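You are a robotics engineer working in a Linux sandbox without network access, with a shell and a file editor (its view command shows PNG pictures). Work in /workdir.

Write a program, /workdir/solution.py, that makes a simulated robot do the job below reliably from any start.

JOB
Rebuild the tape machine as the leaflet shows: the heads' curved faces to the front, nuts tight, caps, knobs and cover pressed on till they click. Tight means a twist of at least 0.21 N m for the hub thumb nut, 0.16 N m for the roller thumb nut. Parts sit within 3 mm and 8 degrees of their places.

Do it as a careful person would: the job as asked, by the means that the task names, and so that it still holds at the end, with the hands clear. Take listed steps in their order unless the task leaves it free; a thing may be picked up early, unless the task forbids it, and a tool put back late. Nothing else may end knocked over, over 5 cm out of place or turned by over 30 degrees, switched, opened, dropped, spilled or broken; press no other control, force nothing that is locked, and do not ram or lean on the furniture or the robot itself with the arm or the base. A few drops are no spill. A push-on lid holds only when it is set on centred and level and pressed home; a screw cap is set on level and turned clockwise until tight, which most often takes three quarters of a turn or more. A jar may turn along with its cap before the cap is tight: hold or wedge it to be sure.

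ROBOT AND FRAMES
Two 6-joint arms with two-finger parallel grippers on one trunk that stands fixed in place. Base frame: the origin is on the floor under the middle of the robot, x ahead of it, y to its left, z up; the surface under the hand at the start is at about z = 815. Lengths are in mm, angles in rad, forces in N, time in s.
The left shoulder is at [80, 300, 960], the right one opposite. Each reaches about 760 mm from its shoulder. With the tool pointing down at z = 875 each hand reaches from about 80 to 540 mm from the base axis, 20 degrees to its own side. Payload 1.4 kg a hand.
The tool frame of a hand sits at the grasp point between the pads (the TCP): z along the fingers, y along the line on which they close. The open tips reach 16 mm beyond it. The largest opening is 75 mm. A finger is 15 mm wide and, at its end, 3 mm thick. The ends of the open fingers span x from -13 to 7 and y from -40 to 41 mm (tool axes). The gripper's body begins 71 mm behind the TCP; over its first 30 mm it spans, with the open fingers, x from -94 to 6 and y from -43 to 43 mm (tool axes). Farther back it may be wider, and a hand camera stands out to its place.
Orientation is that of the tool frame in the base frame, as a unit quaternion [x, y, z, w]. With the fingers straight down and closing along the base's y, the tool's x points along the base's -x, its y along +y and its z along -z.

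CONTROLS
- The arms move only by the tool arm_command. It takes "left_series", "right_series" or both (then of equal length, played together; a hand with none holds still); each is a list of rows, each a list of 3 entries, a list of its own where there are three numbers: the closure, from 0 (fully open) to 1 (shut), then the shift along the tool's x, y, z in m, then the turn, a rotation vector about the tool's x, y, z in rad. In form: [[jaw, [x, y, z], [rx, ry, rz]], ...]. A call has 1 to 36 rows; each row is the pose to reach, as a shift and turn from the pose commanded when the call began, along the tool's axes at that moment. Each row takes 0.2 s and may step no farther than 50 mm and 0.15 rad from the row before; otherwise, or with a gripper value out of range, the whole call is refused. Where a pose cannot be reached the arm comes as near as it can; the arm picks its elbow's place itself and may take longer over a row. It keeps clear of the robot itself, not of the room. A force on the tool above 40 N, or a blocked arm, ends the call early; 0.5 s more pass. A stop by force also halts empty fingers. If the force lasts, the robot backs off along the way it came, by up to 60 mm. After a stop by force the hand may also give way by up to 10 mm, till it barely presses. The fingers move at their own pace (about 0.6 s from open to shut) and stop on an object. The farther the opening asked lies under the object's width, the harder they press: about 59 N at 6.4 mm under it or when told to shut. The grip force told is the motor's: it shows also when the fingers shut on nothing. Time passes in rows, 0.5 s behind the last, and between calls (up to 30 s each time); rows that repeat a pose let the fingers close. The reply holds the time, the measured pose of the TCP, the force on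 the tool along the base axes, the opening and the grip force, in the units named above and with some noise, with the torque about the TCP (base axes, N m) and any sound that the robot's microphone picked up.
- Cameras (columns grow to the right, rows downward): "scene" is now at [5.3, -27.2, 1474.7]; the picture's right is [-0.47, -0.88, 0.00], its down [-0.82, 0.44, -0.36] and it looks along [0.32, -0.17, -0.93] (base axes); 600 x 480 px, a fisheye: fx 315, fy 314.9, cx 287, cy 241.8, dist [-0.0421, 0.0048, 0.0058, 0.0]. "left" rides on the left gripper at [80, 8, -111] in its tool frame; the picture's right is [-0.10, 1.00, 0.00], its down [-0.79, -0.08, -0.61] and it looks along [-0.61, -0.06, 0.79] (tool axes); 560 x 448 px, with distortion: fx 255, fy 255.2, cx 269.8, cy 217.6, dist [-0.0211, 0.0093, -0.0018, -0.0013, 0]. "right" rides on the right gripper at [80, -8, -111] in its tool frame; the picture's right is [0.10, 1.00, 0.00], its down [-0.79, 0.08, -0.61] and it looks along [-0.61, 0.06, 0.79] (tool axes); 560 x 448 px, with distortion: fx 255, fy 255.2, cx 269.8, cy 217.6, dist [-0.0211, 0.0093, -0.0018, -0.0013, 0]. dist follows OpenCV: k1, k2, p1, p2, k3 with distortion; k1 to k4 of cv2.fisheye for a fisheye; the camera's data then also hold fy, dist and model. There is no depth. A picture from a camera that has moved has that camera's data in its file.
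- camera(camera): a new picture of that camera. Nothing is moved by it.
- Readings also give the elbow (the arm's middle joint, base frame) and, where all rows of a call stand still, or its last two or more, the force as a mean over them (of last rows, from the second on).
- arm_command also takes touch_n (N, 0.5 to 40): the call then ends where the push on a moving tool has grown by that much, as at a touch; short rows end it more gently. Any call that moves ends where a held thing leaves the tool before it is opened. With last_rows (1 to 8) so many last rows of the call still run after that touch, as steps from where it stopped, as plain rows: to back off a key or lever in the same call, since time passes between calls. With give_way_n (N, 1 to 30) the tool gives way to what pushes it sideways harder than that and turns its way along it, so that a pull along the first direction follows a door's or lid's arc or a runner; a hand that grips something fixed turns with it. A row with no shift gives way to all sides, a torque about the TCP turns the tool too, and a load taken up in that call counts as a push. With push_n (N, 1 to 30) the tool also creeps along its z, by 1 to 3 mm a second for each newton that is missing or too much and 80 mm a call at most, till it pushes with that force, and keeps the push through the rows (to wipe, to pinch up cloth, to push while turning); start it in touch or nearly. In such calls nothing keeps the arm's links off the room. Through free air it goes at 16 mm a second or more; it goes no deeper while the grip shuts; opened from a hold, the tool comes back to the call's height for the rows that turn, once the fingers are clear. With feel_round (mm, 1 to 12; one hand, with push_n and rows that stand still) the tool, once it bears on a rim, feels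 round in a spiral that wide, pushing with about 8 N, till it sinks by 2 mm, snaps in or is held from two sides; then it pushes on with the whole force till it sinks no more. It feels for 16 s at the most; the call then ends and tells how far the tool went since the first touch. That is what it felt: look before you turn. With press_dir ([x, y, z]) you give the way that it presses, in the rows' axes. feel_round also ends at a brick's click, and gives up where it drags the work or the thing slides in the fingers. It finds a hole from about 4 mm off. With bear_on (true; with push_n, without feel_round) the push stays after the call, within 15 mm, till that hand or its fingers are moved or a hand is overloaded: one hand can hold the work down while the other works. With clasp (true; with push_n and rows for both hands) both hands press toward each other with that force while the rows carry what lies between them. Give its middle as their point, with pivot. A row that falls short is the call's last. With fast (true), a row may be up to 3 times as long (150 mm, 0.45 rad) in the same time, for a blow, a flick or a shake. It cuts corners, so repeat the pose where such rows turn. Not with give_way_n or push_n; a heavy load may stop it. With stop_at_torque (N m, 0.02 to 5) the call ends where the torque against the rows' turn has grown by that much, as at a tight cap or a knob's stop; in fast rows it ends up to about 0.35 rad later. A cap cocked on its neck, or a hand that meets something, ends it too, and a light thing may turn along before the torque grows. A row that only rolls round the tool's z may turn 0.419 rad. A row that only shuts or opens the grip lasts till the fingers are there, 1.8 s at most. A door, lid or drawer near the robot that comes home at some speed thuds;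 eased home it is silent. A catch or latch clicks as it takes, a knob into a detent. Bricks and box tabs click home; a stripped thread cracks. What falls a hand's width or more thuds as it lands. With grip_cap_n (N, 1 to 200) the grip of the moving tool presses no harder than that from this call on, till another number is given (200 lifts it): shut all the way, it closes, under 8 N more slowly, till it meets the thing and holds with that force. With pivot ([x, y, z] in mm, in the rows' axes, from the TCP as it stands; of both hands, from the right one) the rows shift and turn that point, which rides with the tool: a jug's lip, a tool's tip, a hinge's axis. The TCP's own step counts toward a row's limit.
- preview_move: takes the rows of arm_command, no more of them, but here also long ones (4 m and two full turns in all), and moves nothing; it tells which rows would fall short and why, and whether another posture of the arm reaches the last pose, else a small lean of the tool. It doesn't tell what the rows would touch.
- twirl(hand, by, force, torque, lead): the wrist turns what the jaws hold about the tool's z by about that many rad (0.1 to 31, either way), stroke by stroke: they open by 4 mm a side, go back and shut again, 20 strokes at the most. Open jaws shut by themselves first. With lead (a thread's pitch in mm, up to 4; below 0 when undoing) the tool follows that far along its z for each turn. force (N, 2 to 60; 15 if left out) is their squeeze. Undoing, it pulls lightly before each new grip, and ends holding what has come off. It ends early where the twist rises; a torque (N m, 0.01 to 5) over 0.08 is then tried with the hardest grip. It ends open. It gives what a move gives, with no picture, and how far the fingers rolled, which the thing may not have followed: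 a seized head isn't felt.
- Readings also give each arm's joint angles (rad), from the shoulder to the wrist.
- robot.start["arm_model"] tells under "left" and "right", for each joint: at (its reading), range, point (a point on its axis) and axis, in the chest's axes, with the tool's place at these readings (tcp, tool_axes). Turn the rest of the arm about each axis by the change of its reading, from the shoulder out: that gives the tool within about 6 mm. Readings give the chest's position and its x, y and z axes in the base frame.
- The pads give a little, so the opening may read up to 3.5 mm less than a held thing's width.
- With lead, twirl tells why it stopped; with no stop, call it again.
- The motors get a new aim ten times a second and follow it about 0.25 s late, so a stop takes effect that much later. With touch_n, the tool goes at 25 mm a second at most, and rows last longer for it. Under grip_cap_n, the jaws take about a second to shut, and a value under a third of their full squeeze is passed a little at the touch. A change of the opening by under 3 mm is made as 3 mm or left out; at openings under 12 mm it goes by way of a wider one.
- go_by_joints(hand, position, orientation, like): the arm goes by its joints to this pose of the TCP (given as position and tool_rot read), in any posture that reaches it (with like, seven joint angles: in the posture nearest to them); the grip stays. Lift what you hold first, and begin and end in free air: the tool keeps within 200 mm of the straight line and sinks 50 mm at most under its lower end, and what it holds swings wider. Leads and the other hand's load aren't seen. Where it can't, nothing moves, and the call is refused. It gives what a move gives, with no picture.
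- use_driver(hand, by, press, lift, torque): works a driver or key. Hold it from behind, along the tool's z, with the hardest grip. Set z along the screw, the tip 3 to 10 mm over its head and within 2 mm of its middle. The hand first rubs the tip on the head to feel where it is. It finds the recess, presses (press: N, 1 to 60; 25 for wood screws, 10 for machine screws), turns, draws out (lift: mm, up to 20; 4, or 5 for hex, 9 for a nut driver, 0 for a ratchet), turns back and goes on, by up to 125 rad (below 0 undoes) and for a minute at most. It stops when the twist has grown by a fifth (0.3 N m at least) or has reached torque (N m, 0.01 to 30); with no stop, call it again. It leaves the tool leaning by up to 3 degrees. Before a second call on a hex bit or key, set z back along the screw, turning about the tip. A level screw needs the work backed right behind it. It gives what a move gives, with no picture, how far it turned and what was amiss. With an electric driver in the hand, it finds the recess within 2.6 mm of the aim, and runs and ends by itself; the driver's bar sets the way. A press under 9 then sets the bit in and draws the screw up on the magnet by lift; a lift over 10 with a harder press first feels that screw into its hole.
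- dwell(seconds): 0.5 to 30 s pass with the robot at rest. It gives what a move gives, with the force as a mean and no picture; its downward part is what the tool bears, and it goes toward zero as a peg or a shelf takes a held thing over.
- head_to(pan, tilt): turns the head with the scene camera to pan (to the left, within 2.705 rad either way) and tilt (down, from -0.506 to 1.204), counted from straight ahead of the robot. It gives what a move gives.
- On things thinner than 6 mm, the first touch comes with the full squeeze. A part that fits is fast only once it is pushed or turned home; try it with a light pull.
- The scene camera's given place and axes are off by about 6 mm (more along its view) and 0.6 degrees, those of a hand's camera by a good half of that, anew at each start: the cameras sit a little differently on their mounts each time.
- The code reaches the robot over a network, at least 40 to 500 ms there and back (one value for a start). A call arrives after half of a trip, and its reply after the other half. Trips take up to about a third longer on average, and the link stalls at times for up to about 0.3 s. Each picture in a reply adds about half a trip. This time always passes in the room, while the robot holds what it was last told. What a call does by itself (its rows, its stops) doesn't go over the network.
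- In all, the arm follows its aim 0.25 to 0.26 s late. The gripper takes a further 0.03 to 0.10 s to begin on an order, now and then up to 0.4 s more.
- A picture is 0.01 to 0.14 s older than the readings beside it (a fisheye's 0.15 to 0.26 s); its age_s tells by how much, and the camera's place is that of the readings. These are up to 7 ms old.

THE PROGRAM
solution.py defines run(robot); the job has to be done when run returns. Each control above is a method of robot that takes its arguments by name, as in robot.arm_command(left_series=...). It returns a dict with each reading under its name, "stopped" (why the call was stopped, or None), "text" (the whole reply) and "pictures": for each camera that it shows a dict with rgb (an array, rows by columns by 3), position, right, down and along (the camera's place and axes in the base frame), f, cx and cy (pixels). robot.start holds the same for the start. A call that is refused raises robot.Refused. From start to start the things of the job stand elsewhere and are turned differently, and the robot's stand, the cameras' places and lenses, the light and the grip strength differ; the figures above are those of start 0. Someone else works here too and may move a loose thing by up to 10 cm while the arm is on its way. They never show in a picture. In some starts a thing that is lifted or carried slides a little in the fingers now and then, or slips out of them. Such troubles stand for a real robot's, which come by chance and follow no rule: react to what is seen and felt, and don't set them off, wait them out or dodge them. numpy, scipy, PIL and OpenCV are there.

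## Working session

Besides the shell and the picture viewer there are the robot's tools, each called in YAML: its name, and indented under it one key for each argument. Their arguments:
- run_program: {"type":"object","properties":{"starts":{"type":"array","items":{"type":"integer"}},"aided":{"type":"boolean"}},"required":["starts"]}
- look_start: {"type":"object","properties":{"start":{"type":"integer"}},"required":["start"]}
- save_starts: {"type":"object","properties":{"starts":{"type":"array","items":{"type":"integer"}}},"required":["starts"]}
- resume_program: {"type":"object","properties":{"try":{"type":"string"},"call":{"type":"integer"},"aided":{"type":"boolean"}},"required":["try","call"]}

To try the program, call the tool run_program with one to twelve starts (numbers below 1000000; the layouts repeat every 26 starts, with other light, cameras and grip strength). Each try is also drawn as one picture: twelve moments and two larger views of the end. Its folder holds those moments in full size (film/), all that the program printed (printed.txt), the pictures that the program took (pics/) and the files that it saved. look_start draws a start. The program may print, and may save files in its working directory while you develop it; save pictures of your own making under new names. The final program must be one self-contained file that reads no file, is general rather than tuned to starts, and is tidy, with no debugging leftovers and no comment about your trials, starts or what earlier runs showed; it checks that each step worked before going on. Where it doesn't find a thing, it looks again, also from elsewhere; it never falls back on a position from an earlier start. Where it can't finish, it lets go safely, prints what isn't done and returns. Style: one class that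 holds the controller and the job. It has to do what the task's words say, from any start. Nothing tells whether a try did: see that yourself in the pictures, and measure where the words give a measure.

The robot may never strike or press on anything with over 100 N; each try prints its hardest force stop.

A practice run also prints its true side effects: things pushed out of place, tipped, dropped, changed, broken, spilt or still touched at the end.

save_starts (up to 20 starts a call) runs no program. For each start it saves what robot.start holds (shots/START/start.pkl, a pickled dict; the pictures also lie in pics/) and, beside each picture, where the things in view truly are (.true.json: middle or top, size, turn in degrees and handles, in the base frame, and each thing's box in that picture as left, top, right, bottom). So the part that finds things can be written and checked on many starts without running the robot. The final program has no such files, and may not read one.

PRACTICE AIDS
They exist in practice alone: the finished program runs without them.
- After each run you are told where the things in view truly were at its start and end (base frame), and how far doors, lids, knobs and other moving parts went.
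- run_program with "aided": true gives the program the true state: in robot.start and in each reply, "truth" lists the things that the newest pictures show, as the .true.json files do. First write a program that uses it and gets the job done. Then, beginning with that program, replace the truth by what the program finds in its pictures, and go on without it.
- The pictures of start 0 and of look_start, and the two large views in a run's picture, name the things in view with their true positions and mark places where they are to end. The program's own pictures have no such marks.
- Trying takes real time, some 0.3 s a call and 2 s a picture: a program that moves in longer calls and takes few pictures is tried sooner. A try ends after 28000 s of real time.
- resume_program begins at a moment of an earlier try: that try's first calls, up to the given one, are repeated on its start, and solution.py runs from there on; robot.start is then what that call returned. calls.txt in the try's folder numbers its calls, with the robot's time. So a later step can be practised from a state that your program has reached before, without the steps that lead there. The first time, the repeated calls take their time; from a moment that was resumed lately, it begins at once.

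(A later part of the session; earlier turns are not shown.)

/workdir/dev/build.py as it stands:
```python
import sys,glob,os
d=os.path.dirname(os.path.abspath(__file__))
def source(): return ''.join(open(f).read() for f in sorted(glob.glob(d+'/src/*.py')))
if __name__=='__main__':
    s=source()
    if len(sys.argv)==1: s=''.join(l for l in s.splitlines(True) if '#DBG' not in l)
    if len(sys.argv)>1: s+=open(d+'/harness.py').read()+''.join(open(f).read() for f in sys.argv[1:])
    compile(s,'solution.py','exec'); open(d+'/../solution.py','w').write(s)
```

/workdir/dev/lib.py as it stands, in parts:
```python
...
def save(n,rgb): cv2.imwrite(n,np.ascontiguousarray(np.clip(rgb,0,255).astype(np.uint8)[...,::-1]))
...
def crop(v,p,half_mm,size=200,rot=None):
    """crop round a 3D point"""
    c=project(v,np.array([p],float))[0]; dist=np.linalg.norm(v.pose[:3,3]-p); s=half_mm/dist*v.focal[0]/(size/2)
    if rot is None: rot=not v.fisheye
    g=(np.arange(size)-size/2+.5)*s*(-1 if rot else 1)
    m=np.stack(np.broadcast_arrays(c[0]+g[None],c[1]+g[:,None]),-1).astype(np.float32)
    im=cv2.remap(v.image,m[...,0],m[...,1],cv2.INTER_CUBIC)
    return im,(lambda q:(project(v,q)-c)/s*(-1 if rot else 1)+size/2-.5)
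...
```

```bash
cd /workdir; cat dev/src/80_job.py
```

```text
    # -------------------------------------------------------------------------------------------------------- the job

    def get_ready(self):
        """Find the machine and the parts, and let each arm learn its errors from pictures of the deck."""
        for arm in self.arms.values():
            self.follow(arm, np.linspace(arm.angles, self.parking_angles(arm), 25)[1:])
        self.find_deck()
        self.survey_with_head()
        for arm in self.arms.values():
            self.use(arm)
            foot = carried(arm.base, arm.foot[None])[0] * (1, 1, 0)
            distance, bearing = np.linalg.norm(foot), np.arctan2(-foot[1], -foot[0])
            for out, height, turn, pitch in ((480, 150, 0, 0.3), (440, 120, -0.7, 0.1), (400, 120, 0.7, -0.1)):
                place = foot * (1 - min(out, distance + (out - 480) * 0.75) / distance) + height * UP
                tools = pose(place, tool_axes(bearing + turn * arm.side, pitch + np.arange(10) * 0.06))
                self.travel(arm, tools[np.argmax(joint_room(arm, angles_for(arm, tools)) > 0.03)])
                self.observe(self.look(arm))
            if len(arm.sightings) < 2:
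                raise Trouble(f"the {arm.hand} hand's camera does not see the deck")

    def choose(self, kind, seats):
        """The part and the seat to go on with.  Where one is missing, look for it first.  One that was in hand is surely real."""
        if len(self.loose_parts(kind)) < (len(seats) if kind in self.lost else 1):
            self.take_stock(kind)

        def cost(part, seat):
            if part.seat is not None:
                return -np.inf if part.seat is seat else np.inf
            side = seat[1, 3] - np.mean([other[1, 3] for other in seats])
            return (-side * part.pose[1, 3] / 100 + 100 * part.moves - 800 * part.handled - 300 * min(part.sharpness, 0.3)
                    + 150 * (self.working.side * carried(self.deck, part.pose[None, :3, 3])[0, 1] < 0))

        return min(((part, seat) for part in self.loose_parts(kind) for seat in seats), key=lambda pair: cost(*pair))

    def advance(self, part, seat):
        """Take a part one move nearer to being fitted."""
        if self.holder():
            self.stow(self.holder())
            return
        kind, off = part.kind, (part.pose - seat)[:3, 3]
        on_post = part.seat is seat and np.hypot(*off[:2]) < 1.5 and off[2] < (2.8 if kind is COVER else entry_height(seat) - 1)
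        if on_post and kind.fit == "screw":
            part.seated = self.tighten(part)
            return
        if on_post and kind.fit == "click" and part.failures < 3:
            part.failures += 1
            part.seated = self.press_home(part)
            return
        if self.in_doubt(part):
            self.examine(part)
            return
        plan = self.plan_move(part, seat)
        say('==',kind.name,kind.attitude[2,:3].round().astype(int) if kind is not kind.upright else '',self.robot.t,len(self.robot.log),part.pose[:2,3].round(),plan.direct,plan.pick and (plan.pick.arm.hand,round(plan.pick.cost,1),round(plan.cost,1),'pitch',pitch_of(plan.pick.hold).round(1),'blind'*bool(plan.pick.blind))) #DBG
        if plan.pick is None:
            part.moves += 1
            part.passed_over = part.moves == 3 and not part.handled
            self.observe(self.look_at(part))
            if part.seat is None:
                part.handy, part.failures = False, 0
                self.clear_awkward_parts()
            raise Trouble(f"no hand could take hold of the {kind.name}")
        if not self.approach(part, plan.pick):
            say('  changed',part.kind.name,part.pose[:2,3].round()) #DBG
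            return
        self.pick_up(part, plan.pick)
        arm = plan.pick.arm
        if not plan.direct:
            self.put_down(arm, plan.frame)
        elif kind is not kind.upright:
            part.kind, part.in_hand, part.suspect = kind.upright, part.in_hand @ kind.attitude, True
            self.stow(arm)
        elif arm.opening < arm.width - 4 and not part.moves:
            self.stow(arm)
        else:
            self.set_on_post(arm, seat)
            part.failures = 0
            part.seated = self.sits_home(arm, part) and (kind.fit == "loose" or kind.fit == "click" and self.clicked)

    def free_hand(self, arm, keep, **options):
        """Stand a part that is still held in a safe place, unless it is of the kind to keep, and let go of anything else."""
        part = arm.load
        self.send(arm, arm.aim[None], may_stop=True)
        if part and arm.opening < 5:
            arm.load = None
            self.forget(part, part.pose, self.tool(arm))
        elif part and part.kind is not keep:
            for seat in pose(SEATS[part.kind.name]):
                above = (self.held_pose(arm) - seat)[:3, 3]
                if np.hypot(*above[:2]) < 15 and above[2] < entry_height(seat) + 5:
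                    self.move_straight(arm, raised(self.relaxed(arm), entry_height(seat) + 20 - above[2]), 12)
            self.stow(arm, **options)
        elif not part and arm.jaw == 0 and arm.opening > 5:
            self.set_jaw(arm, arm.opening + 9, wait=False)
            self.move_straight(arm, raised(self.aimed(arm), 25), 15)

    def recover(self, trouble, keep=None, **options):
        """Get ready to go on after a mishap."""
        if trouble:
            print(f"Trying again: {trouble}.")
            self.working.setbacks.append(self.working.angles)
        for arm in self.arms.values():
            for _ in range(3):
                with suppress(*MISHAPS):
                    self.free_hand(arm, keep, **options)
                    break

    def fit_all(self, kind, seats):
        """Fit the parts of one kind, trying again after each mishap."""
        for _ in range(20 * len(seats)):
            part, seat = self.choose(kind, seats)
            try:
                self.advance(part, seat)
            except MISHAPS as trouble:
                say('  TROUBLE',self.robot.t,trouble if isinstance(trouble,Trouble) else traceback.format_exc()) #DBG
                if part.in_hand is not None:
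                    part.suspect = True
                    self.lost.add(kind)
                self.recover(trouble)
            if part.seated:
                seats = [other for other in seats if other is not seat]
                for arm in self.arms.values():
                    arm.setbacks.clear()
            if not seats:
                return
        raise Trouble(f"the {kind.name} could not be fitted")

    def do_step(self, name, places, height):
        """One step of the leaflet.  Before the cover is given up as a rake, all that is left is looked over once more."""
        if KINDS[name] is COVER:
            self.survey_with_head()
            for part in self.parts:
                part.handy, part.failures = False, 0
            self.clear_awkward_parts()
        self.fit_all(KINDS[name], [pose((*place, height)) for place in places])

    def run(self):
        steps = list(LEAFLET_STEPS)
        try:
            self.get_ready()
            self.clear_awkward_parts()
            while steps:
                self.do_step(*steps[0])
                steps.pop(0)
            print("The tape machine is rebuilt.")
        except MISHAPS as trouble:
            print(f"Stopped: {trouble}.  Not done: {', '.join(name for name, _, _ in steps)}.")
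            self.recover(None)
        for arm in self.arms.values():
            with suppress(*MISHAPS):
                self.park(arm)


def run(robot):
    TapeMachineJob(robot).run()
```

View /workdir/runs/052_start347/film.png

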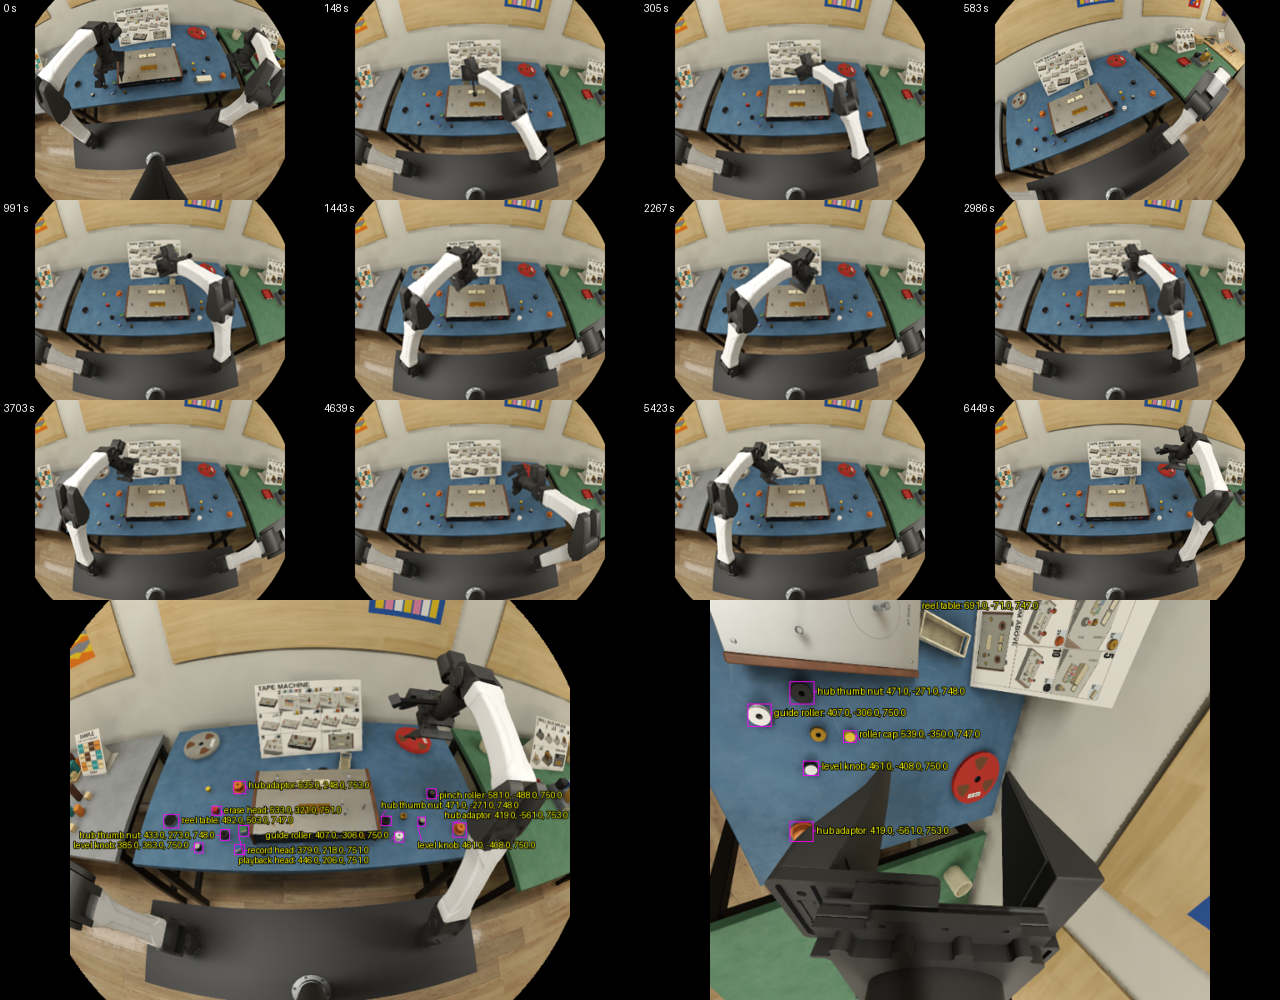

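```bash
cd /workdir/runs/052_start347; sed -n 1,175p calls.txt | awk '{printf "%s:%s:%s ", $1,$2,substr($4,1,3)} END {print ""}' | fold -w 200; ls pics | grep png | head -90 | tr '\n' ' '; cd ..; for d in 0[345]*_start*; do n=${d##*start}; if [ $((n % 26)) -eq 9 ]; then echo "$d: $(grep -c 'did not come down behind' $d/printed.txt) $(tail -n1 $d/printed.txt | cut -c1-80)"; fi; done
```

```text
1:3.4:arm 2:6.3:arm 3:7.6:hea 4:8.7:dwe 5:8.7:cam 6:10.9:hea 7:12.0:dwe 8:12.0:cam 9:13.8:hea 10:14.9:dwe 11:15.0:cam 12:16.4:hea 13:17.5:dwe 14:17.6:cam 15:34.9:arm 16:35.0:cam 17:38.4:arm 18:38.4:ca
m 19:42.4:arm 20:42.5:cam 21:48.2:arm 22:52.8:arm 23:52.8:cam 24:56.5:arm 25:56.6:cam 26:60.5:arm 27:60.6:cam 28:85.4:arm 29:85.4:cam 30:90.0:arm 31:90.1:cam 32:102.9:arm 33:105.5:arm 34:105.6:cam 35:
110.7:arm 36:112.0:arm 37:112.1:cam 38:114.2:arm 39:116.2:arm 40:116.2:cam 41:118.1:arm 42:120.9:arm 43:128.2:arm 44:128.2:cam 45:133.6:arm 46:135.2:arm 47:135.3:cam 48:137.8:arm 49:147.9:arm 50:148.0
:cam 51:152.4:arm 52:155.6:arm 53:157.1:arm 54:158.3:arm 55:160.1:arm 56:165.5:arm 57:165.6:cam 58:175.3:arm 59:175.4:cam 60:179.7:arm 61:182.8:arm 62:184.4:arm 63:189.3:arm 64:189.3:cam 65:191.4:arm 
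66:192.2:arm 67:200.4:arm 68:200.5:cam 69:204.9:arm 70:208.1:arm 71:209.7:arm 72:215.2:arm 73:215.2:cam 74:217.4:arm 75:218.2:arm 76:227.0:arm 77:227.1:cam 78:231.5:arm 79:233.1:arm 80:238.2:arm 81:23
8.3:cam 82:240.4:arm 83:241.2:arm 84:250.6:arm 85:250.6:cam 86:252.6:arm 87:254.4:arm 88:256.4:arm 89:257.8:arm 90:259.6:arm 91:259.7:cam 92:265.1:arm 93:265.1:cam 94:268.8:arm 95:272.0:arm 96:273.5:a
rm 97:278.7:arm 98:278.8:cam 99:280.6:arm 100:281.3:arm 101:288.0:arm 102:288.0:cam 103:291.7:arm 104:294.9:arm 105:298.2:arm 106:299.8:arm 107:305.3:arm 108:305.4:cam 109:307.1:arm 110:307.8:arm 111:
313.7:arm 112:314.4:arm 113:315.2:arm 114:321.7:arm 115:323.1:hea 116:324.2:dwe 117:324.3:cam 118:326.0:hea 119:327.0:dwe 120:327.1:cam 121:328.5:hea 122:329.6:dwe 123:329.7:cam 124:348.2:arm 125:350.
4:arm 126:350.5:cam 127:359.2:arm 128:359.3:cam 129:370.2:arm 130:370.3:cam 131:385.5:arm 132:386.9:arm 133:386.9:cam 134:405.8:arm 135:405.9:cam 136:410.2:arm 137:413.4:arm 138:414.8:arm 139:414.9:ca
m 140:416.9:arm 141:420.5:arm 142:420.6:cam 143:423.9:arm 144:426.5:arm 145:444.4:arm 146:444.5:cam 147:469.8:arm 148:469.9:cam 149:476.5:arm 150:478.5:arm 151:479.8:hea 152:480.9:dwe 153:481.0:cam 15
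4:482.7:hea 155:483.8:dwe 156:483.9:cam 157:485.3:hea 158:486.4:dwe 159:486.4:cam 160:500.6:arm 161:500.6:cam 162:505.1:arm 163:505.2:cam 164:512.4:arm 165:516.2:arm 166:516.3:cam 167:521.8:arm 168:52
1.8:cam 169:529.1:arm 170:531.7:arm 171:531.7:cam 172:539.5:arm 173:541.9:arm 174:542.0:cam 175:546.6:arm 
000_left.png 000_right.png 000_scene.png 006_scene.png 009_scene.png 012_scene.png 015_scene.png 018_left.png 020_left.png 023_left.png 027_right.png 030_right.png 032_right.png 035_right.png 037_right.png 041_right.png 045_right.png 048_right.png 054_right.png 058_right.png 062_right.png 071_right.png 074_right.png 080_right.png 085_right.png 091_right.png 096_right.png 100_right.png 105_right.png 112_right.png 114_right.png 120_right.png 125_right.png 132_right.png 142_scene.png 145_scene.png 148_scene.png 152_right.png 154_right.png 157_right.png 160_right.png 163_right.png 167_right.png 170_right.png 175_right.png 178_right.png 183_scene.png 186_scene.png 189_scene.png 191_left.png 193_left.png 197_right.png 199_right.png 202_right.png 206_right.png 208_right.png 211_right.png 213_right.png 215_right.png 218_right.png 220_right.png 224_scene.png 227_scene.png 230_scene.png 233_right.png 236_right.png 240_right.png 243_right.png 246_right.png 249_left.png 252_left.png 256_left.png 259_left.png 261_left.png 263_left.png 265_left.png 268_left.png 270_left.png 275_right.png 277_right.png 280_right.png 282_right.png 285_right.png 288_right.png 292_right.png 294_right.png 296_right.png 299_right.png 301_right.png 303_right.png 031_start87: 0 
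036_start217: 0 FAILED guide roller a guide roller could not be fitted
037_start243: 0 
041_start321: 0 The tape machine is rebuilt.
050_start1023: 0 
052_start347: 5 RecursionError: maximum recursion depth exceeded
```

```bash
cd /workdir/dev; cat lib.py | head -70; cat f.sh k.sh; cat t109.py
```

```text
"""offline: the program's code, plus replay of logged runs"""
import build,pickle,glob,json,os
def say(*a): pass
exec(compile(build.source(),'src','exec'))
np.set_printoptions(precision=2,suppress=True,linewidth=200)
def save(n,rgb): cv2.imwrite(n,np.ascontiguousarray(np.clip(rgb,0,255).astype(np.uint8)[...,::-1]))
def load(run):
    d=f'/workdir/runs/{run}'; L=pickle.load(open(d+'/log.pkl','rb'))
    fs=sorted((f for f in glob.glob(d+'/pics/*.png') if not os.path.basename(f).startswith('000_')),key=lambda f:int(os.path.basename(f).split('_')[0])); i=0
    for n,k,r in L[1:]:
        for c,p in r['pictures'].items():
            p['file']=fs[i]; assert fs[i].endswith(c+'.png'); i+=1
    return L
def rgb(p): return cv2.imread(p['file'])[...,::-1]
class Refused(Exception): pass
class Replay:
    Refused=Refused
    def __init__(s,run): s.L=load(run); s.start=s.L[0][2]; s.i=0; s.t=0; s.log=[]
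    def __getattr__(s,n):
        def f(**k):
            s.i+=1
            if s.i>=len(s.L): raise EOFError
            m,kk,r=s.L[s.i]
            if m!=n: raise EOFError(f'diverged at {s.i}: {m} vs {n}')
            s.t=r.get('time',s.t); s.last=r
            return {**r,'pictures':{c:{**p,'rgb':rgb(p)} for c,p in r['pictures'].items()}}
        return f
def grid(ims,cols):
    H=max(i.shape[0] for i in ims);W=max(i.shape[1] for i in ims)
    M=np.zeros((-(-len(ims)//cols)*H,cols*W,3),np.uint8)
    for k,i in enumerate(ims): M[k//cols*H:k//cols*H+i.shape[0],k%cols*W:k%cols*W+i.shape[1]]=np.clip(i,0,255)
    return M
def cached(n):
    C=pickle.load(open(f'/workdir/dev/cache/{n}.pkl','rb'))
    C['views']=[Record(**{**w,'image':w['image'].astype(np.float32),'hidden':w['hidden'].astype(np.uint8)}) for w in C['views']]
    C['arms']={h:Record(**a) for h,a in C['arms'].items()}
    return Record(**C)
def crop(v,p,half_mm,size=200,rot=None):
    """crop round a 3D point"""
    c=project(v,np.array([p],float))[0]; dist=np.linalg.norm(v.pose[:3,3]-p); s=half_mm/dist*v.focal[0]/(size/2)
    if rot is None: rot=not v.fisheye
    g=(np.arange(size)-size/2+.5)*s*(-1 if rot else 1)
    m=np.stack(np.broadcast_arrays(c[0]+g[None],c[1]+g[:,None]),-1).astype(np.float32)
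    im=cv2.remap(v.image,m[...,0],m[...,1],cv2.INTER_CUBIC)
    return im,(lambda q:(project(v,q)-c)/s*(-1 if rot else 1)+size/2-.5)
def run_views(run):
    L=load(run); V={}
    for i,w in pickle.load(open(f'/workdir/runs/{run}/views.pkl','rb')).items():
        v=Record(**w); p,=L[i][2]['pictures'].values(); v.image=rgb(p).astype(np.float32); v.truth=L[i][2].get('truth'); v.arm=None
        v.hidden=outlines(v,[carried(v.tool,b) for b in gripper_bodies(v.opening)],3) if v.hand else np.zeros(v.image.shape[:2],np.uint8); V[i]=v
    return V
def overlay(v,kind,F,half=None,size=200,label='',more=()):
    im,f=crop(v,F[:3,3]+kind.height/2*UP,half or kind.radius*1.3+8,size); im=np.ascontiguousarray(np.clip(im,0,255).astype(np.uint8))
    for G,col in ((F,(255,0,255)),*((G,(0,255,0)) for G in more)):
        for p in f(carried(G,part_edges(kind,(inverse(G)@v.pose)[:3,3])[:,:3])): cv2.circle(im,(int(round(p[0])),int(round(p[1]))),0,col,1)
    cv2.putText(im,str(label),(2,11),0,.38,(255,255,0),1); return im
def state(run,tag='ready'):
    d=pickle.load(open(f'/workdir/runs/{run}/state_{tag}.pkl','rb')); J=TapeMachineJob.__new__(TapeMachineJob); vars(J).update(d)
    J.parts=[Record(**{'suspect':False,'handled':False,**p,'votes':{},'kind':KINDS[p['kind']]}) for p in J.parts]; J.shelf=[s for s in J.fixtures if s[4]==420][0]; J.lost=set(); J.surveyed=J.sharpness>0.25
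    J.arms={h:Record(**{'setbacks':[],**a,'last_view':Record(**a['last_view'],image=np.zeros((448,560,3)),hidden=np.zeros((448,560),np.uint8))}) for h,a in J.arms.items()}; J.working=J.arms['left']; return J
def job_at(run,v,tag='ready'):
    J=state(run,tag); J.parts=[]
    for n,F,s in v.parts:
        p=new_part(KINDS[n],F); p.seated=s; p.sharpness=0.4; J.parts.append(p)
    J.blockers=lambda view:[s for s in J.fixtures if s[7]>TABLE]+[s for p in J.parts if not J.sought(p) for s in part_solids(p.kind,p.pose)]
    for p in J.parts:
        if p.seated: p.seat=p.pose
    return J
def label(k): return k.name+('' if k is k.upright else str(k.attitude[2,:3].round().astype(int)).replace(' ',''))
#!/bin/bash
grep -v -E "${2:-settle|measure| down| grip}" $1 | sed -E 's/np.float64//g; s/array//g; s/([0-9]\.[0-9]{2})[0-9]+/\1/g; s/[()]//g; s/\[ /[/g; s/ \]/]/g' | tr -s ' ' | cut -c1-${3:-150}
# compact events of a log: k.sh RUN from-pattern lines
awk "/$2/{f=1} f" ../runs/$1/out.txt | grep -E "^==|TROUBLE|FAILED|examine|panel|changed|READY${4:-}" | sed "s/np.float64//g;s/array//g;s/capstan //;s/[()]//g;s/  */ /g;s/guide roller/GR/g" | cut -c1-${5:-110} | awk '{k=$0; gsub(/[0-9.]+/,"",k); if(k==p){n++; if(n>1) next} else n=0; p=k; print}' | head -${3:-30}
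"""montage of the last hand picture of some runs: t109.py RUN starts..."""
import sys,glob
from PIL import Image,ImageDraw
run=sys.argv[1]; ims=[]
for s in sys.argv[2:]:
    fs=sorted(f for f in glob.glob(f'../runs/{run}_start{s}/pics/*.png')+glob.glob(f'../runs/{run}_start{s}/pics/*.jpg') if 'scene' not in f)
    im=Image.open(fs[-1]).convert('RGB').rotate(180).resize((420,336)); ImageDraw.Draw(im).text((4,4),s,fill=(255,255,0)); ims.append(im)
W=4; M=Image.new('RGB',(420*W,336*((len(ims)+W-1)//W)))
for i,im in enumerate(ims): M.paste(im,(420*(i%W),336*(i//W)))
M.save('m.png')
```

```bash
cd /workdir/dev; python3 - <<'EOF'
from PIL import Image,ImageDraw
ims=[]
for n in ['054','058','062','071','074','080','085','091','096','100','105','112','114','120','125','132']:
    im=Image.open(f'../runs/052_start347/pics/{n}_right.png').convert('RGB').rotate(180).crop((80,60,480,400)); ImageDraw.Draw(im).text((4,4),n,fill=(255,255,0)); ims.append(im)
M=Image.new('RGB',(1600,340*4))
for i,im in enumerate(ims): M.paste(im,(400*(i%4),340*(i//4)))
M.save('m.png')
EOF
./k.sh 050_start1023 READY 14 "|lowered|pushed|now" 130
```

```text
READY 764.7 9 MISS GR[ 205 -216]; MISS reel table[167 -43]; MISS GR[149 33]; EXTRA GR[-117 -279]; EXTRA reel table[ 173 -283]; EXT
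== erase head 764.7 302 [ 8. 347.] True 'left', 0.4, 0.7, 'pitch', 0.4, ''
== record head 802.3 318 [-145. 244.] True 'left', 0.4, 1.2, 'pitch', 0.5, ''
== playback head 831.9 332 [-77. 238.] True 'left', 0.4, 2.4, 'pitch', 0.5, ''
 changed playback head [-73. 239.]
== playback head 836.6 334 [-73. 239.] False 'left', 0.4, 1.0, 'pitch', 0.5, ''
 changed playback head [-78. 239.]
== playback head 851.3 336 [-78. 239.] True 'left', 0.4, 2.4, 'pitch', 0.5, ''
 changed playback head [-72. 240.]
== playback head 855.1 338 [-72. 240.] False 'left', 0.4, 1.0, 'pitch', 0.5, ''
 changed playback head [-78. 238.]
== playback head 868.3 340 [-78. 238.] True 'left', 0.4, 2.4, 'pitch', 0.5, ''
== pinch roller 897.9 355 [ 56. -458.] True 'right', 0.4, 1.4, 'pitch', 0.4, ''
== sleeve 952.6 379 [-157. 166.] True 'right', 0.4, 1.0, 'pitch', 0.5, ''
```

View /workdir/dev/m.png

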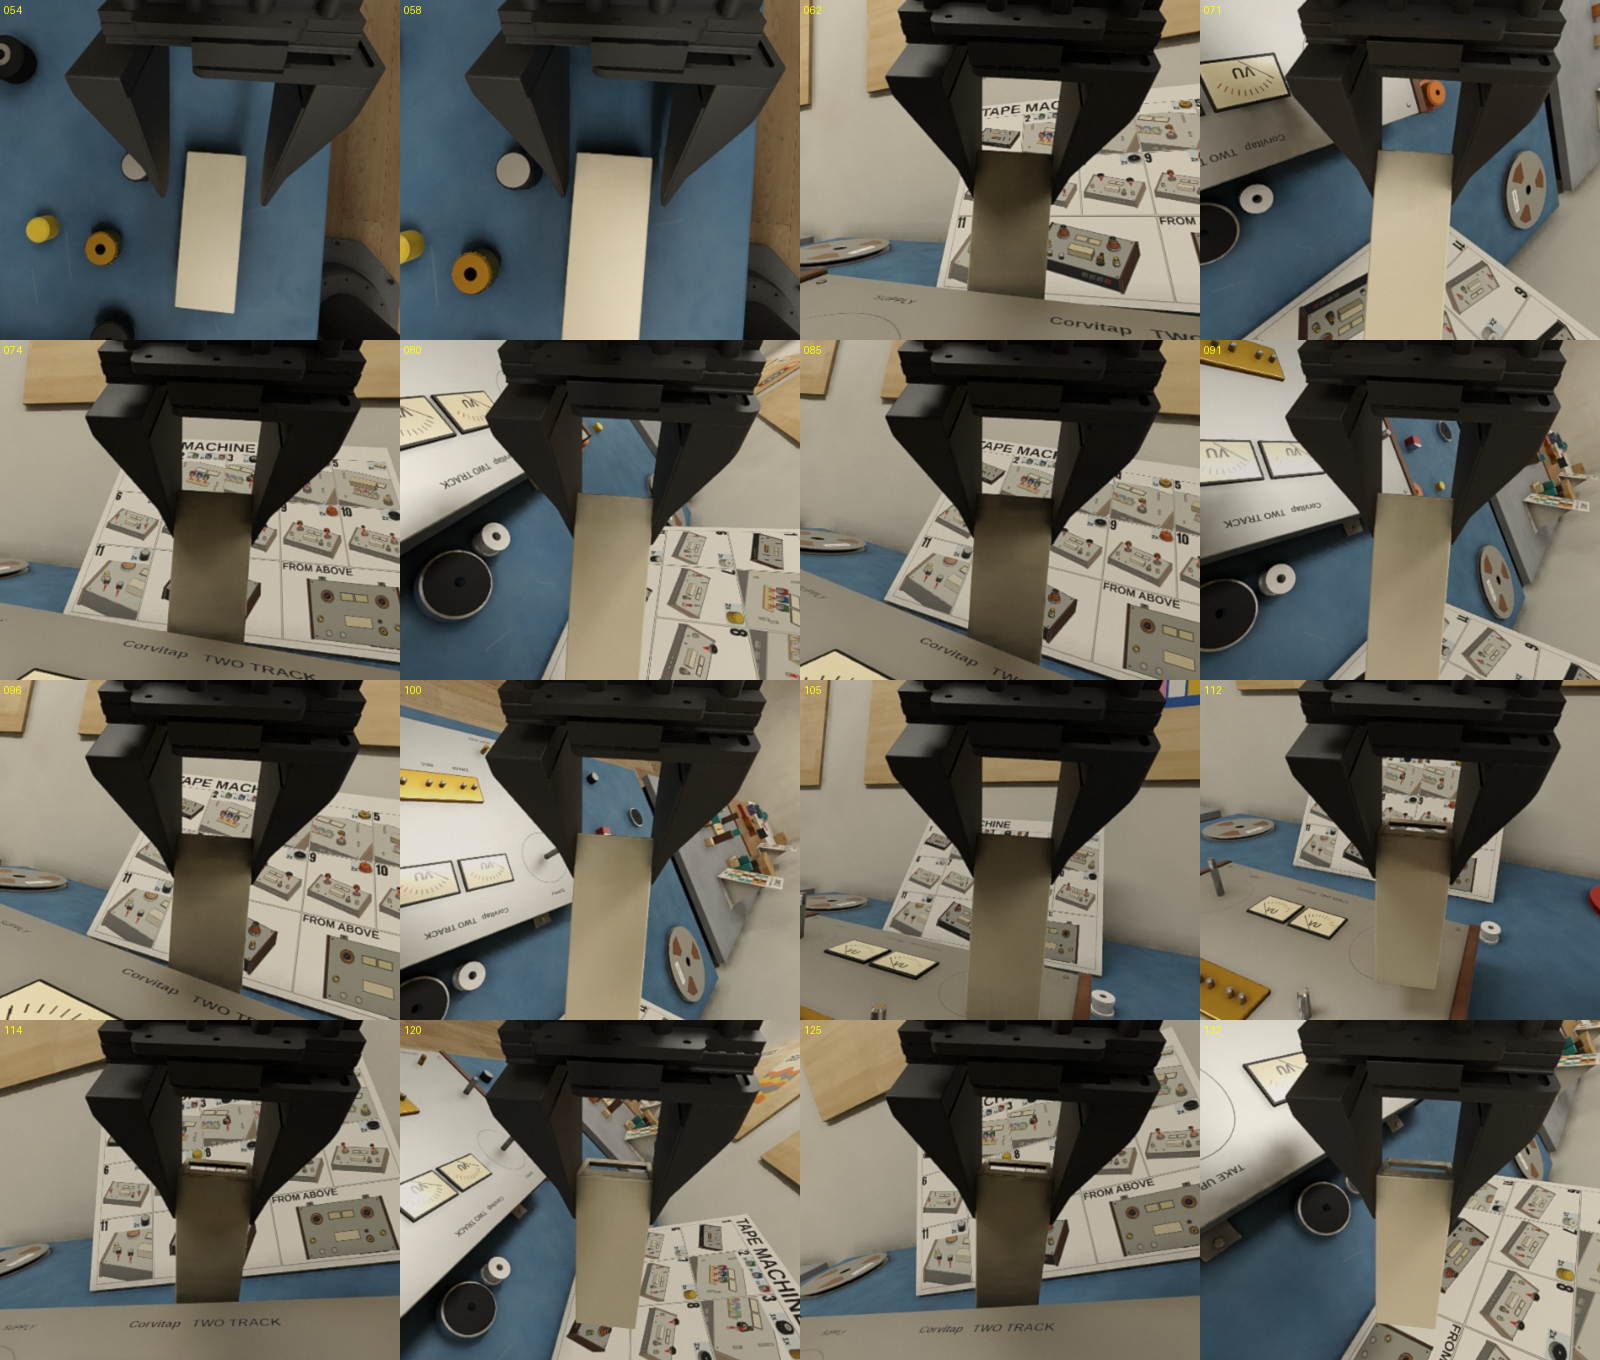

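```bash
cd /workdir/dev; for r in 050_start1023 037_start243; do echo $r; ./f.sh ../runs/$r/out.txt "settle|measure| down| grip|look|travel" 150 | grep -E "^==|TROUBLE|lowered|pushed|now|READY" | awk '/READY/{exit} {print}' | grep -v "lowered\|pushed" | head -40; done; grep -n "RAKE_\|^def rake_" src/10_head.py src/20_geom.py src/40_models.py | head; grep -n "def rake_stances" -A22 src/*.py | cut -d- -f3-; grep -n "def rake_hold\b" -A6 src/*.py | cut -d- -f3-
```

```text
050_start1023
== push guide roller 89.2 32 [147. 33.] 'right', -0.62, False, [0.26, -0.97], 30.0, 8, 1.4, [0.03, -0.12, 0.99]
== rake right 89.2 32 [-126. -360. -75.] inf
== aside head cover 89.2 32 [-126. -360.] 'right', 0.2, 1.0, [-120., -340., -75.]
== push guide roller 123.9 44 [147. 33.] 'right', -0.62, False, [0.26, -0.97], 30.0, 8, 1.4, [0.03, -0.12, 0.99]
== rake right 123.9 44 [-120. -340. -75.] 0.48
== push guide roller 140.3 50 [147. 33.] 'right', -0.62, True, [0.26, -0.97], 30.0, 14, 1.4, [0.03, -0.12, 0.99]
 now True guide roller [154. 11.] T[1. -0. 0.] 0
== push guide roller 165.8 59 [154. 11.] None
== push reel table 165.8 59 [165. -42.] 'right', -0.61, True, [0.38, -0.92], 60.0, 56, 1.8, [-0.05, 0.11, 0.99]
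 now True reel table [164. -41.] T[3. -2. 0.] 0
== push guide roller 184.7 66 [155. 13.] None
== push reel table 184.7 66 [164. -41.] 'right', -0.6, True, [0.26, -0.97], 75.0, 90, 2.5, [-0.03, 0.12, 0.99]
 now True reel table [164. -41.] T[3. -2. 0.] 0
== push guide roller 207.7 74 [158. 14.] None
== push reel table 207.7 74 [164. -41.] 'right', -1.05, False, [0.26, -0.97], 120.0, 59, 1.6, [-0.12, -0.39, 0.91]
== regrip head cover right 207.7 74 -1 0.97 0.52 0.0 [ 10. -150. 0.] 1.13
== push reel table 226.6 82 [164. -41.] 'right', -1.06, True, [0.26, -0.97], 120.0, 84, 1.6, [-0.12, -0.39, 0.91]
 now True reel table [164. -41.] T[4. -2. 0.] 0
== push guide roller 250.4 91 [163. 20.] 'left', -0.62, False, [-0.13, 0.99], 15.0, 2, 1.5, [-0.27, 0.39, 0.88]
== regrip head cover right 250.4 91 -1.0 0.56 0.98 0.0 [ 10. -150. 0.] 1.19
== push guide roller 275.8 103 [163. 20.] 'left', -0.62, False, [-0.13, 0.99], 15.0, 2, 1.5, [-0.27, 0.39, 0.88]
== rake left 275.8 103 [12. 81. 0.] 1.11
== push guide roller 295.1 110 [163. 20.] None
== push reel table 295.1 110 [164. -41.] 'right', -1.05, False, [0.26, -0.97], 120.0, 36, 2.3, [-0.23, -0.41, 0.89]
== push reel table 306.9 114 [164. -41.] 'right', -1.05, False, [0.26, -0.97], 120.0, 36, 2.3, [-0.23, -0.41, 0.89]
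== rake right 306.9 114 [-99. 28. 0.] 4.43
== push reel table 329.9 124 [164. -41.] 'right', -1.05, False, [0.26, -0.97], 120.0, 57, 2.3, [-0.23, -0.41, 0.89]
== regrip head cover right 329.9 124 -1 0.95 0.52 0.0 [-50. 100. 0.] 1.09
== push reel table 347.9 132 [164. -41.] 'right', -1.05, True, [0.26, -0.97], 120.0, 81, 2.3, [-0.23, -0.41, 0.89]
 now True reel table [165. -42.] T[2. -1. 0.] 0
== push guide roller 365.5 140 [170. 26.] 'left', -1.05, False, [0.13, 0.99], 135, 46, 1.7, [-0.28, 0.37, 0.89]
== regrip head cover right 365.5 140 -1.0 0.55 0.98 0.0 [ 10. -150. 0.] 1.17
== push guide roller 390.9 152 [170. 26.] 'left', -1.05, False, [0.13, 0.99], 135, 46, 1.7, [-0.28, 0.37, 0.89]
== rake left 390.9 152 [11. 79. 0.] 1.17
== push guide roller 409.7 159 [170. 26.] 'left', -1.05, False, [0.13, 0.99], 135, 71, 1.7, [-0.28, 0.37, 0.89]
== regrip head cover left 409.7 159 -1 0.95 0.52 0.0 [-50. 100. 0.] 1.09
== push guide roller 427.2 167 [170. 26.] 'left', -1.05, True, [0.13, 0.99], 135, 101, 1.7, [-0.28, 0.37, 0.89]
 now True guide roller [187. 162.] T[2. -2. 0.] 0
== push guide roller 458.5 182 [187. 160.] 'left', -1.04, True, [-0.13, 0.99], 120.0, 125, 7.0, [-0.25, 0.2 , 0.95]
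 now True guide roller [173. 278.] T[0. -1. 0.] 0
037_start243
== push guide roller 111.4 38 [148. 33.] 'right', -0.62, False, [0.26, -0.97], 30.0, 10, 2.3, [0.03, -0.12, 0.99]
== rake right 111.4 38 [-130. -352. -75.] 1.20
== push guide roller 124.3 41 [148. 33.] 'right', -0.62, False, [0.26, -0.97], 30.0, 10, 2.3, [0.03, -0.12, 0.99]
== rake right 124.3 41 [-118. -295. -75.] 0.53
== push guide roller 141.4 47 [148. 33.] 'right', -0.62, True, [0.26, -0.97], 30.0, 16, 2.2, [0.03, -0.12, 0.99]
 now True guide roller [154. 11.] T[1. -1. 0.] 0
== push guide roller 166.7 55 [154. 11.] None
== push reel table 166.7 55 [165. -42.] 'right', -0.62, True, [0.38, -0.92], 60.0, 50, 1.0, [-0.05, 0.11, 0.99]
 now True reel table [163. -42.] T[4. -1. 0.] 0
== push guide roller 186.1 62 [154. 13.] None
== push reel table 186.1 62 [163. -42.] 'right', -0.62, True, [0.26, -0.97], 90.0, 83, 1.3, [-0.03, 0.12, 0.99]
 now True reel table [164. -41.] T[4. -2. 0.] 0
== push guide roller 212.0 71 [155. 12.] None
== push reel table 212.0 71 [164. -41.] 'right', -0.62, True, [0.26, -0.97], 90.0, 85, 1.6, [-0.03, 0.12, 0.99]
 now True reel table [164. -41.] T[3. -2. 0.] 0
== push guide roller 238.8 80 [156. 11.] None
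== push reel table 238.8 80 [164. -41.] 'right', -0.62, True, [0.26, -0.97], 90.0, 85, 1.7, [-0.03, 0.12, 0.99]
 now True reel table [165. -42.] T[2. -1. 0.] 0
== push guide roller 261.4 88 [158. 12.] None
== push reel table 261.4 88 [165. -42.] 'right', -0.63, True, [0.26, -0.97], 75.0, 77, 1.7, [-0.03, 0.12, 0.99]
 now True reel table [165. -40.] T[2. -3. 0.] 0
== push guide roller 286.4 97 [160. 11.] None
== push reel table 286.4 97 [165. -40.] 'right', -1.05, False, [0.13, -0.99], 45.0, 36, 1.1, [-0.17, -0.37, 0.91]
== regrip head cover right 286.4 97 -1 0.94 0.52 0.0 [-50. 100. 0.] 1.09
== push reel table 304.1 105 [165. -40.] 'right', -1.04, True, [0.13, -0.99], 45.0, 56, 1.3, [-0.19, -0.26, 0.95]
 now True reel table [165. -41.] T[2. -2. 0.] 0
== push guide roller 328.6 115 [162. 14.] None
== push reel table 328.6 115 [165. -41.] 'right', -1.02, True, [0.26, -0.97], 120.0, 75, 1.8, [-0.12, -0.39, 0.91]
 now True reel table [164. -42.] T[4. -1. 0.] 0
== regrip head cover right 351.7 125 -1.0 0.56 0.98 0.0 [ 90. -150. 0.] 1.18
src/10_head.py:143:RAKE_PITCHES = (-0.62, -1.05, -1.45)   # of the fingers against the lying cover; it is picked up with the first
src/10_head.py:144:RAKE_WIDTH = 2 * COVER.box[0]
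src/10_head.py:145:RAKE_GAP, RAKE_LEAD = 4.0, 5.0         # under the rake, and between it and the part as it is let down
src/40_models.py:273:def rake_hold(pitch, point=(0, 35, 24)):
src/40_models.py:278:def rake_stances(kind, leans=np.arange(-3, 4) * 0.12, asides=(0, 6, -6, 12, -12, 15, -15), least=4):
src/40_models.py:285:    heights = points[..., 2] - lowest[:, None] + RAKE_GAP
src/40_models.py:290:    return (pose(vectors(-front, aside + (right - left) / 2, RAKE_GAP - lowest)) @ frames)[margin > least], costs[margin > least]
6, 12, -12, 15, -15), least=4):
    """Poses of the cover, hanging just over the table, whose lower end pushes along x at the origin; and their costs."""
    quarter, tilt, lean, aside = (a.ravel() for a in np.meshgrid(np.arange(4) * np.pi / 2, np.arange(-3, 5) * 0.11, leans, asides))
    frames = pose(axes=about(2, quarter) @ about(1, lean) @ about(0, np.pi / 2 + tilt))
    points = carried(frames, vectors(*np.meshgrid(np.linspace(-1, 1, 7) * COVER.box[0], np.arange(7) * 5 - COVER.box[1],
                                                  np.linspace(0, COVER.height, 7))).reshape(-1, 3))
    lowest = points[..., 2].min(1)
    heights = points[..., 2] - lowest[:, None] + RAKE_GAP
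    front, low = np.where(heights < kind.height + 3, points[..., 0], -np.inf).max(1), heights < 11
    left, right = (np.where(low, side * points[..., 1], -np.inf).max(1) for side in (1, -1))
    overhang, margin = front - np.where(low, points[..., 0], -np.inf).max(1), (left + right) / 2 - np.abs(aside)
    costs = (tilt / 0.3) ** 2 + (lean / 0.3) ** 2 + (overhang / 5) ** 2 + (np.maximum(17 - margin, 0) / 7) ** 2
    return (pose(vectors(-front, aside + (right - left) / 2, RAKE_GAP - lowest)) @ frames)[margin > least], costs[margin > least]


def entry_height(seat):
    """How far above its seat a part's foot comes clear of what it is set over."""
    if np.abs(seat[:2, 3] - (-40, 0)).max() < 1 and seat[2, 3] == 0:
        return 28.0
    return max(height for places, _, height in POSTS for place in places if np.hypot(*(seat[:2, 3] - place)) < 8) - seat[2, 3]


def top_level(touches):
src/40_models.py:273:def rake_hold(pitch, point=(0, 35, 24)):
    """The tool's pose on the head cover when that is held by one end, to serve as a rake."""
    return pose(point, tool_axes(np.pi / 2, pitch)) @ pose(-PAD)


def rake_stances(kind, leans=np.arange(-3, 4) * 0.12, asides=(0, 6, -6, 12, -12, 15, -15), least=4):
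    """Poses of the cover, hanging just over the table, whose lower end pushes along x at the origin; and their costs."""
```

```bash
cd /workdir/dev; python3 t109.py 052 336 337 338 339 340 341 342 343 344 345 346; python3 - <<'EOF'
import ast
t=ast.parse(open('final_052.py').read())
F={n.name:n for n in ast.walk(t) if isinstance(n,ast.FunctionDef)}
cls=[n for n in t.body if isinstance(n,ast.ClassDef) and n.name=='TapeMachineJob'][0]
M={n.name:n for n in cls.body if isinstance(n,ast.FunctionDef)}; G={n.name:n for n in t.body if isinstance(n,ast.FunctionDef)}
E={}
for k,n in [('self.'+k,n) for k,n in M.items()]+list(G.items()):
    E[k]={'self.'+x.attr for x in ast.walk(n) if isinstance(x,ast.Attribute) and isinstance(x.value,ast.Name) and x.value.id=='self' and x.attr in M}|{x.func.id for x in ast.walk(n) if isinstance(x,ast.Call) and isinstance(x.func,ast.Name) and x.func.id in G}
def reach(k):
    s=set(); st=list(E[k])
    while st:
        a=st.pop()
        if a not in s: s.add(a); st+=E[a]
    return s
R={k:reach(k) for k in E}
print({frozenset(j for j in R[k] if k in R[j]) for k in E if k in R[k]})
print([ (n.lineno) for n in ast.walk(t) if isinstance(n,ast.While)])
EOF
grep -n "while " final_052.py; grep -n "^MISHAPS" final_052.py
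```

```text
{frozenset({'self.bring_out', 'self.take_rake', 'self.clear_awkward_parts', 'self.advance'}), frozenset({'part_edges'})}
[969, 1049, 1143, 1460, 2210, 2650]
969:    while step > 0.6:
1049:    while thickness.max() > 48:
1143:        while wait and arm.rows:
1185:        """Note by how much the arm's aim lies off its tool, while that stands in free air."""
1460:        while change.max() > 0.25 and len(self.loose_parts(kind)) < self.wanted(kind):
2196:        The strokes are brisk while the nut stands high, then watchful, and once the twist rises they are cut into
2210:        while firm < 8 and turned < 70 and abs(arm.opening - kind.grip + 1) < 4:
2650:            while steps:
789:MISHAPS = (Trouble, ValueError, IndexError)   # the last two are what a search among no options at all ends in
```

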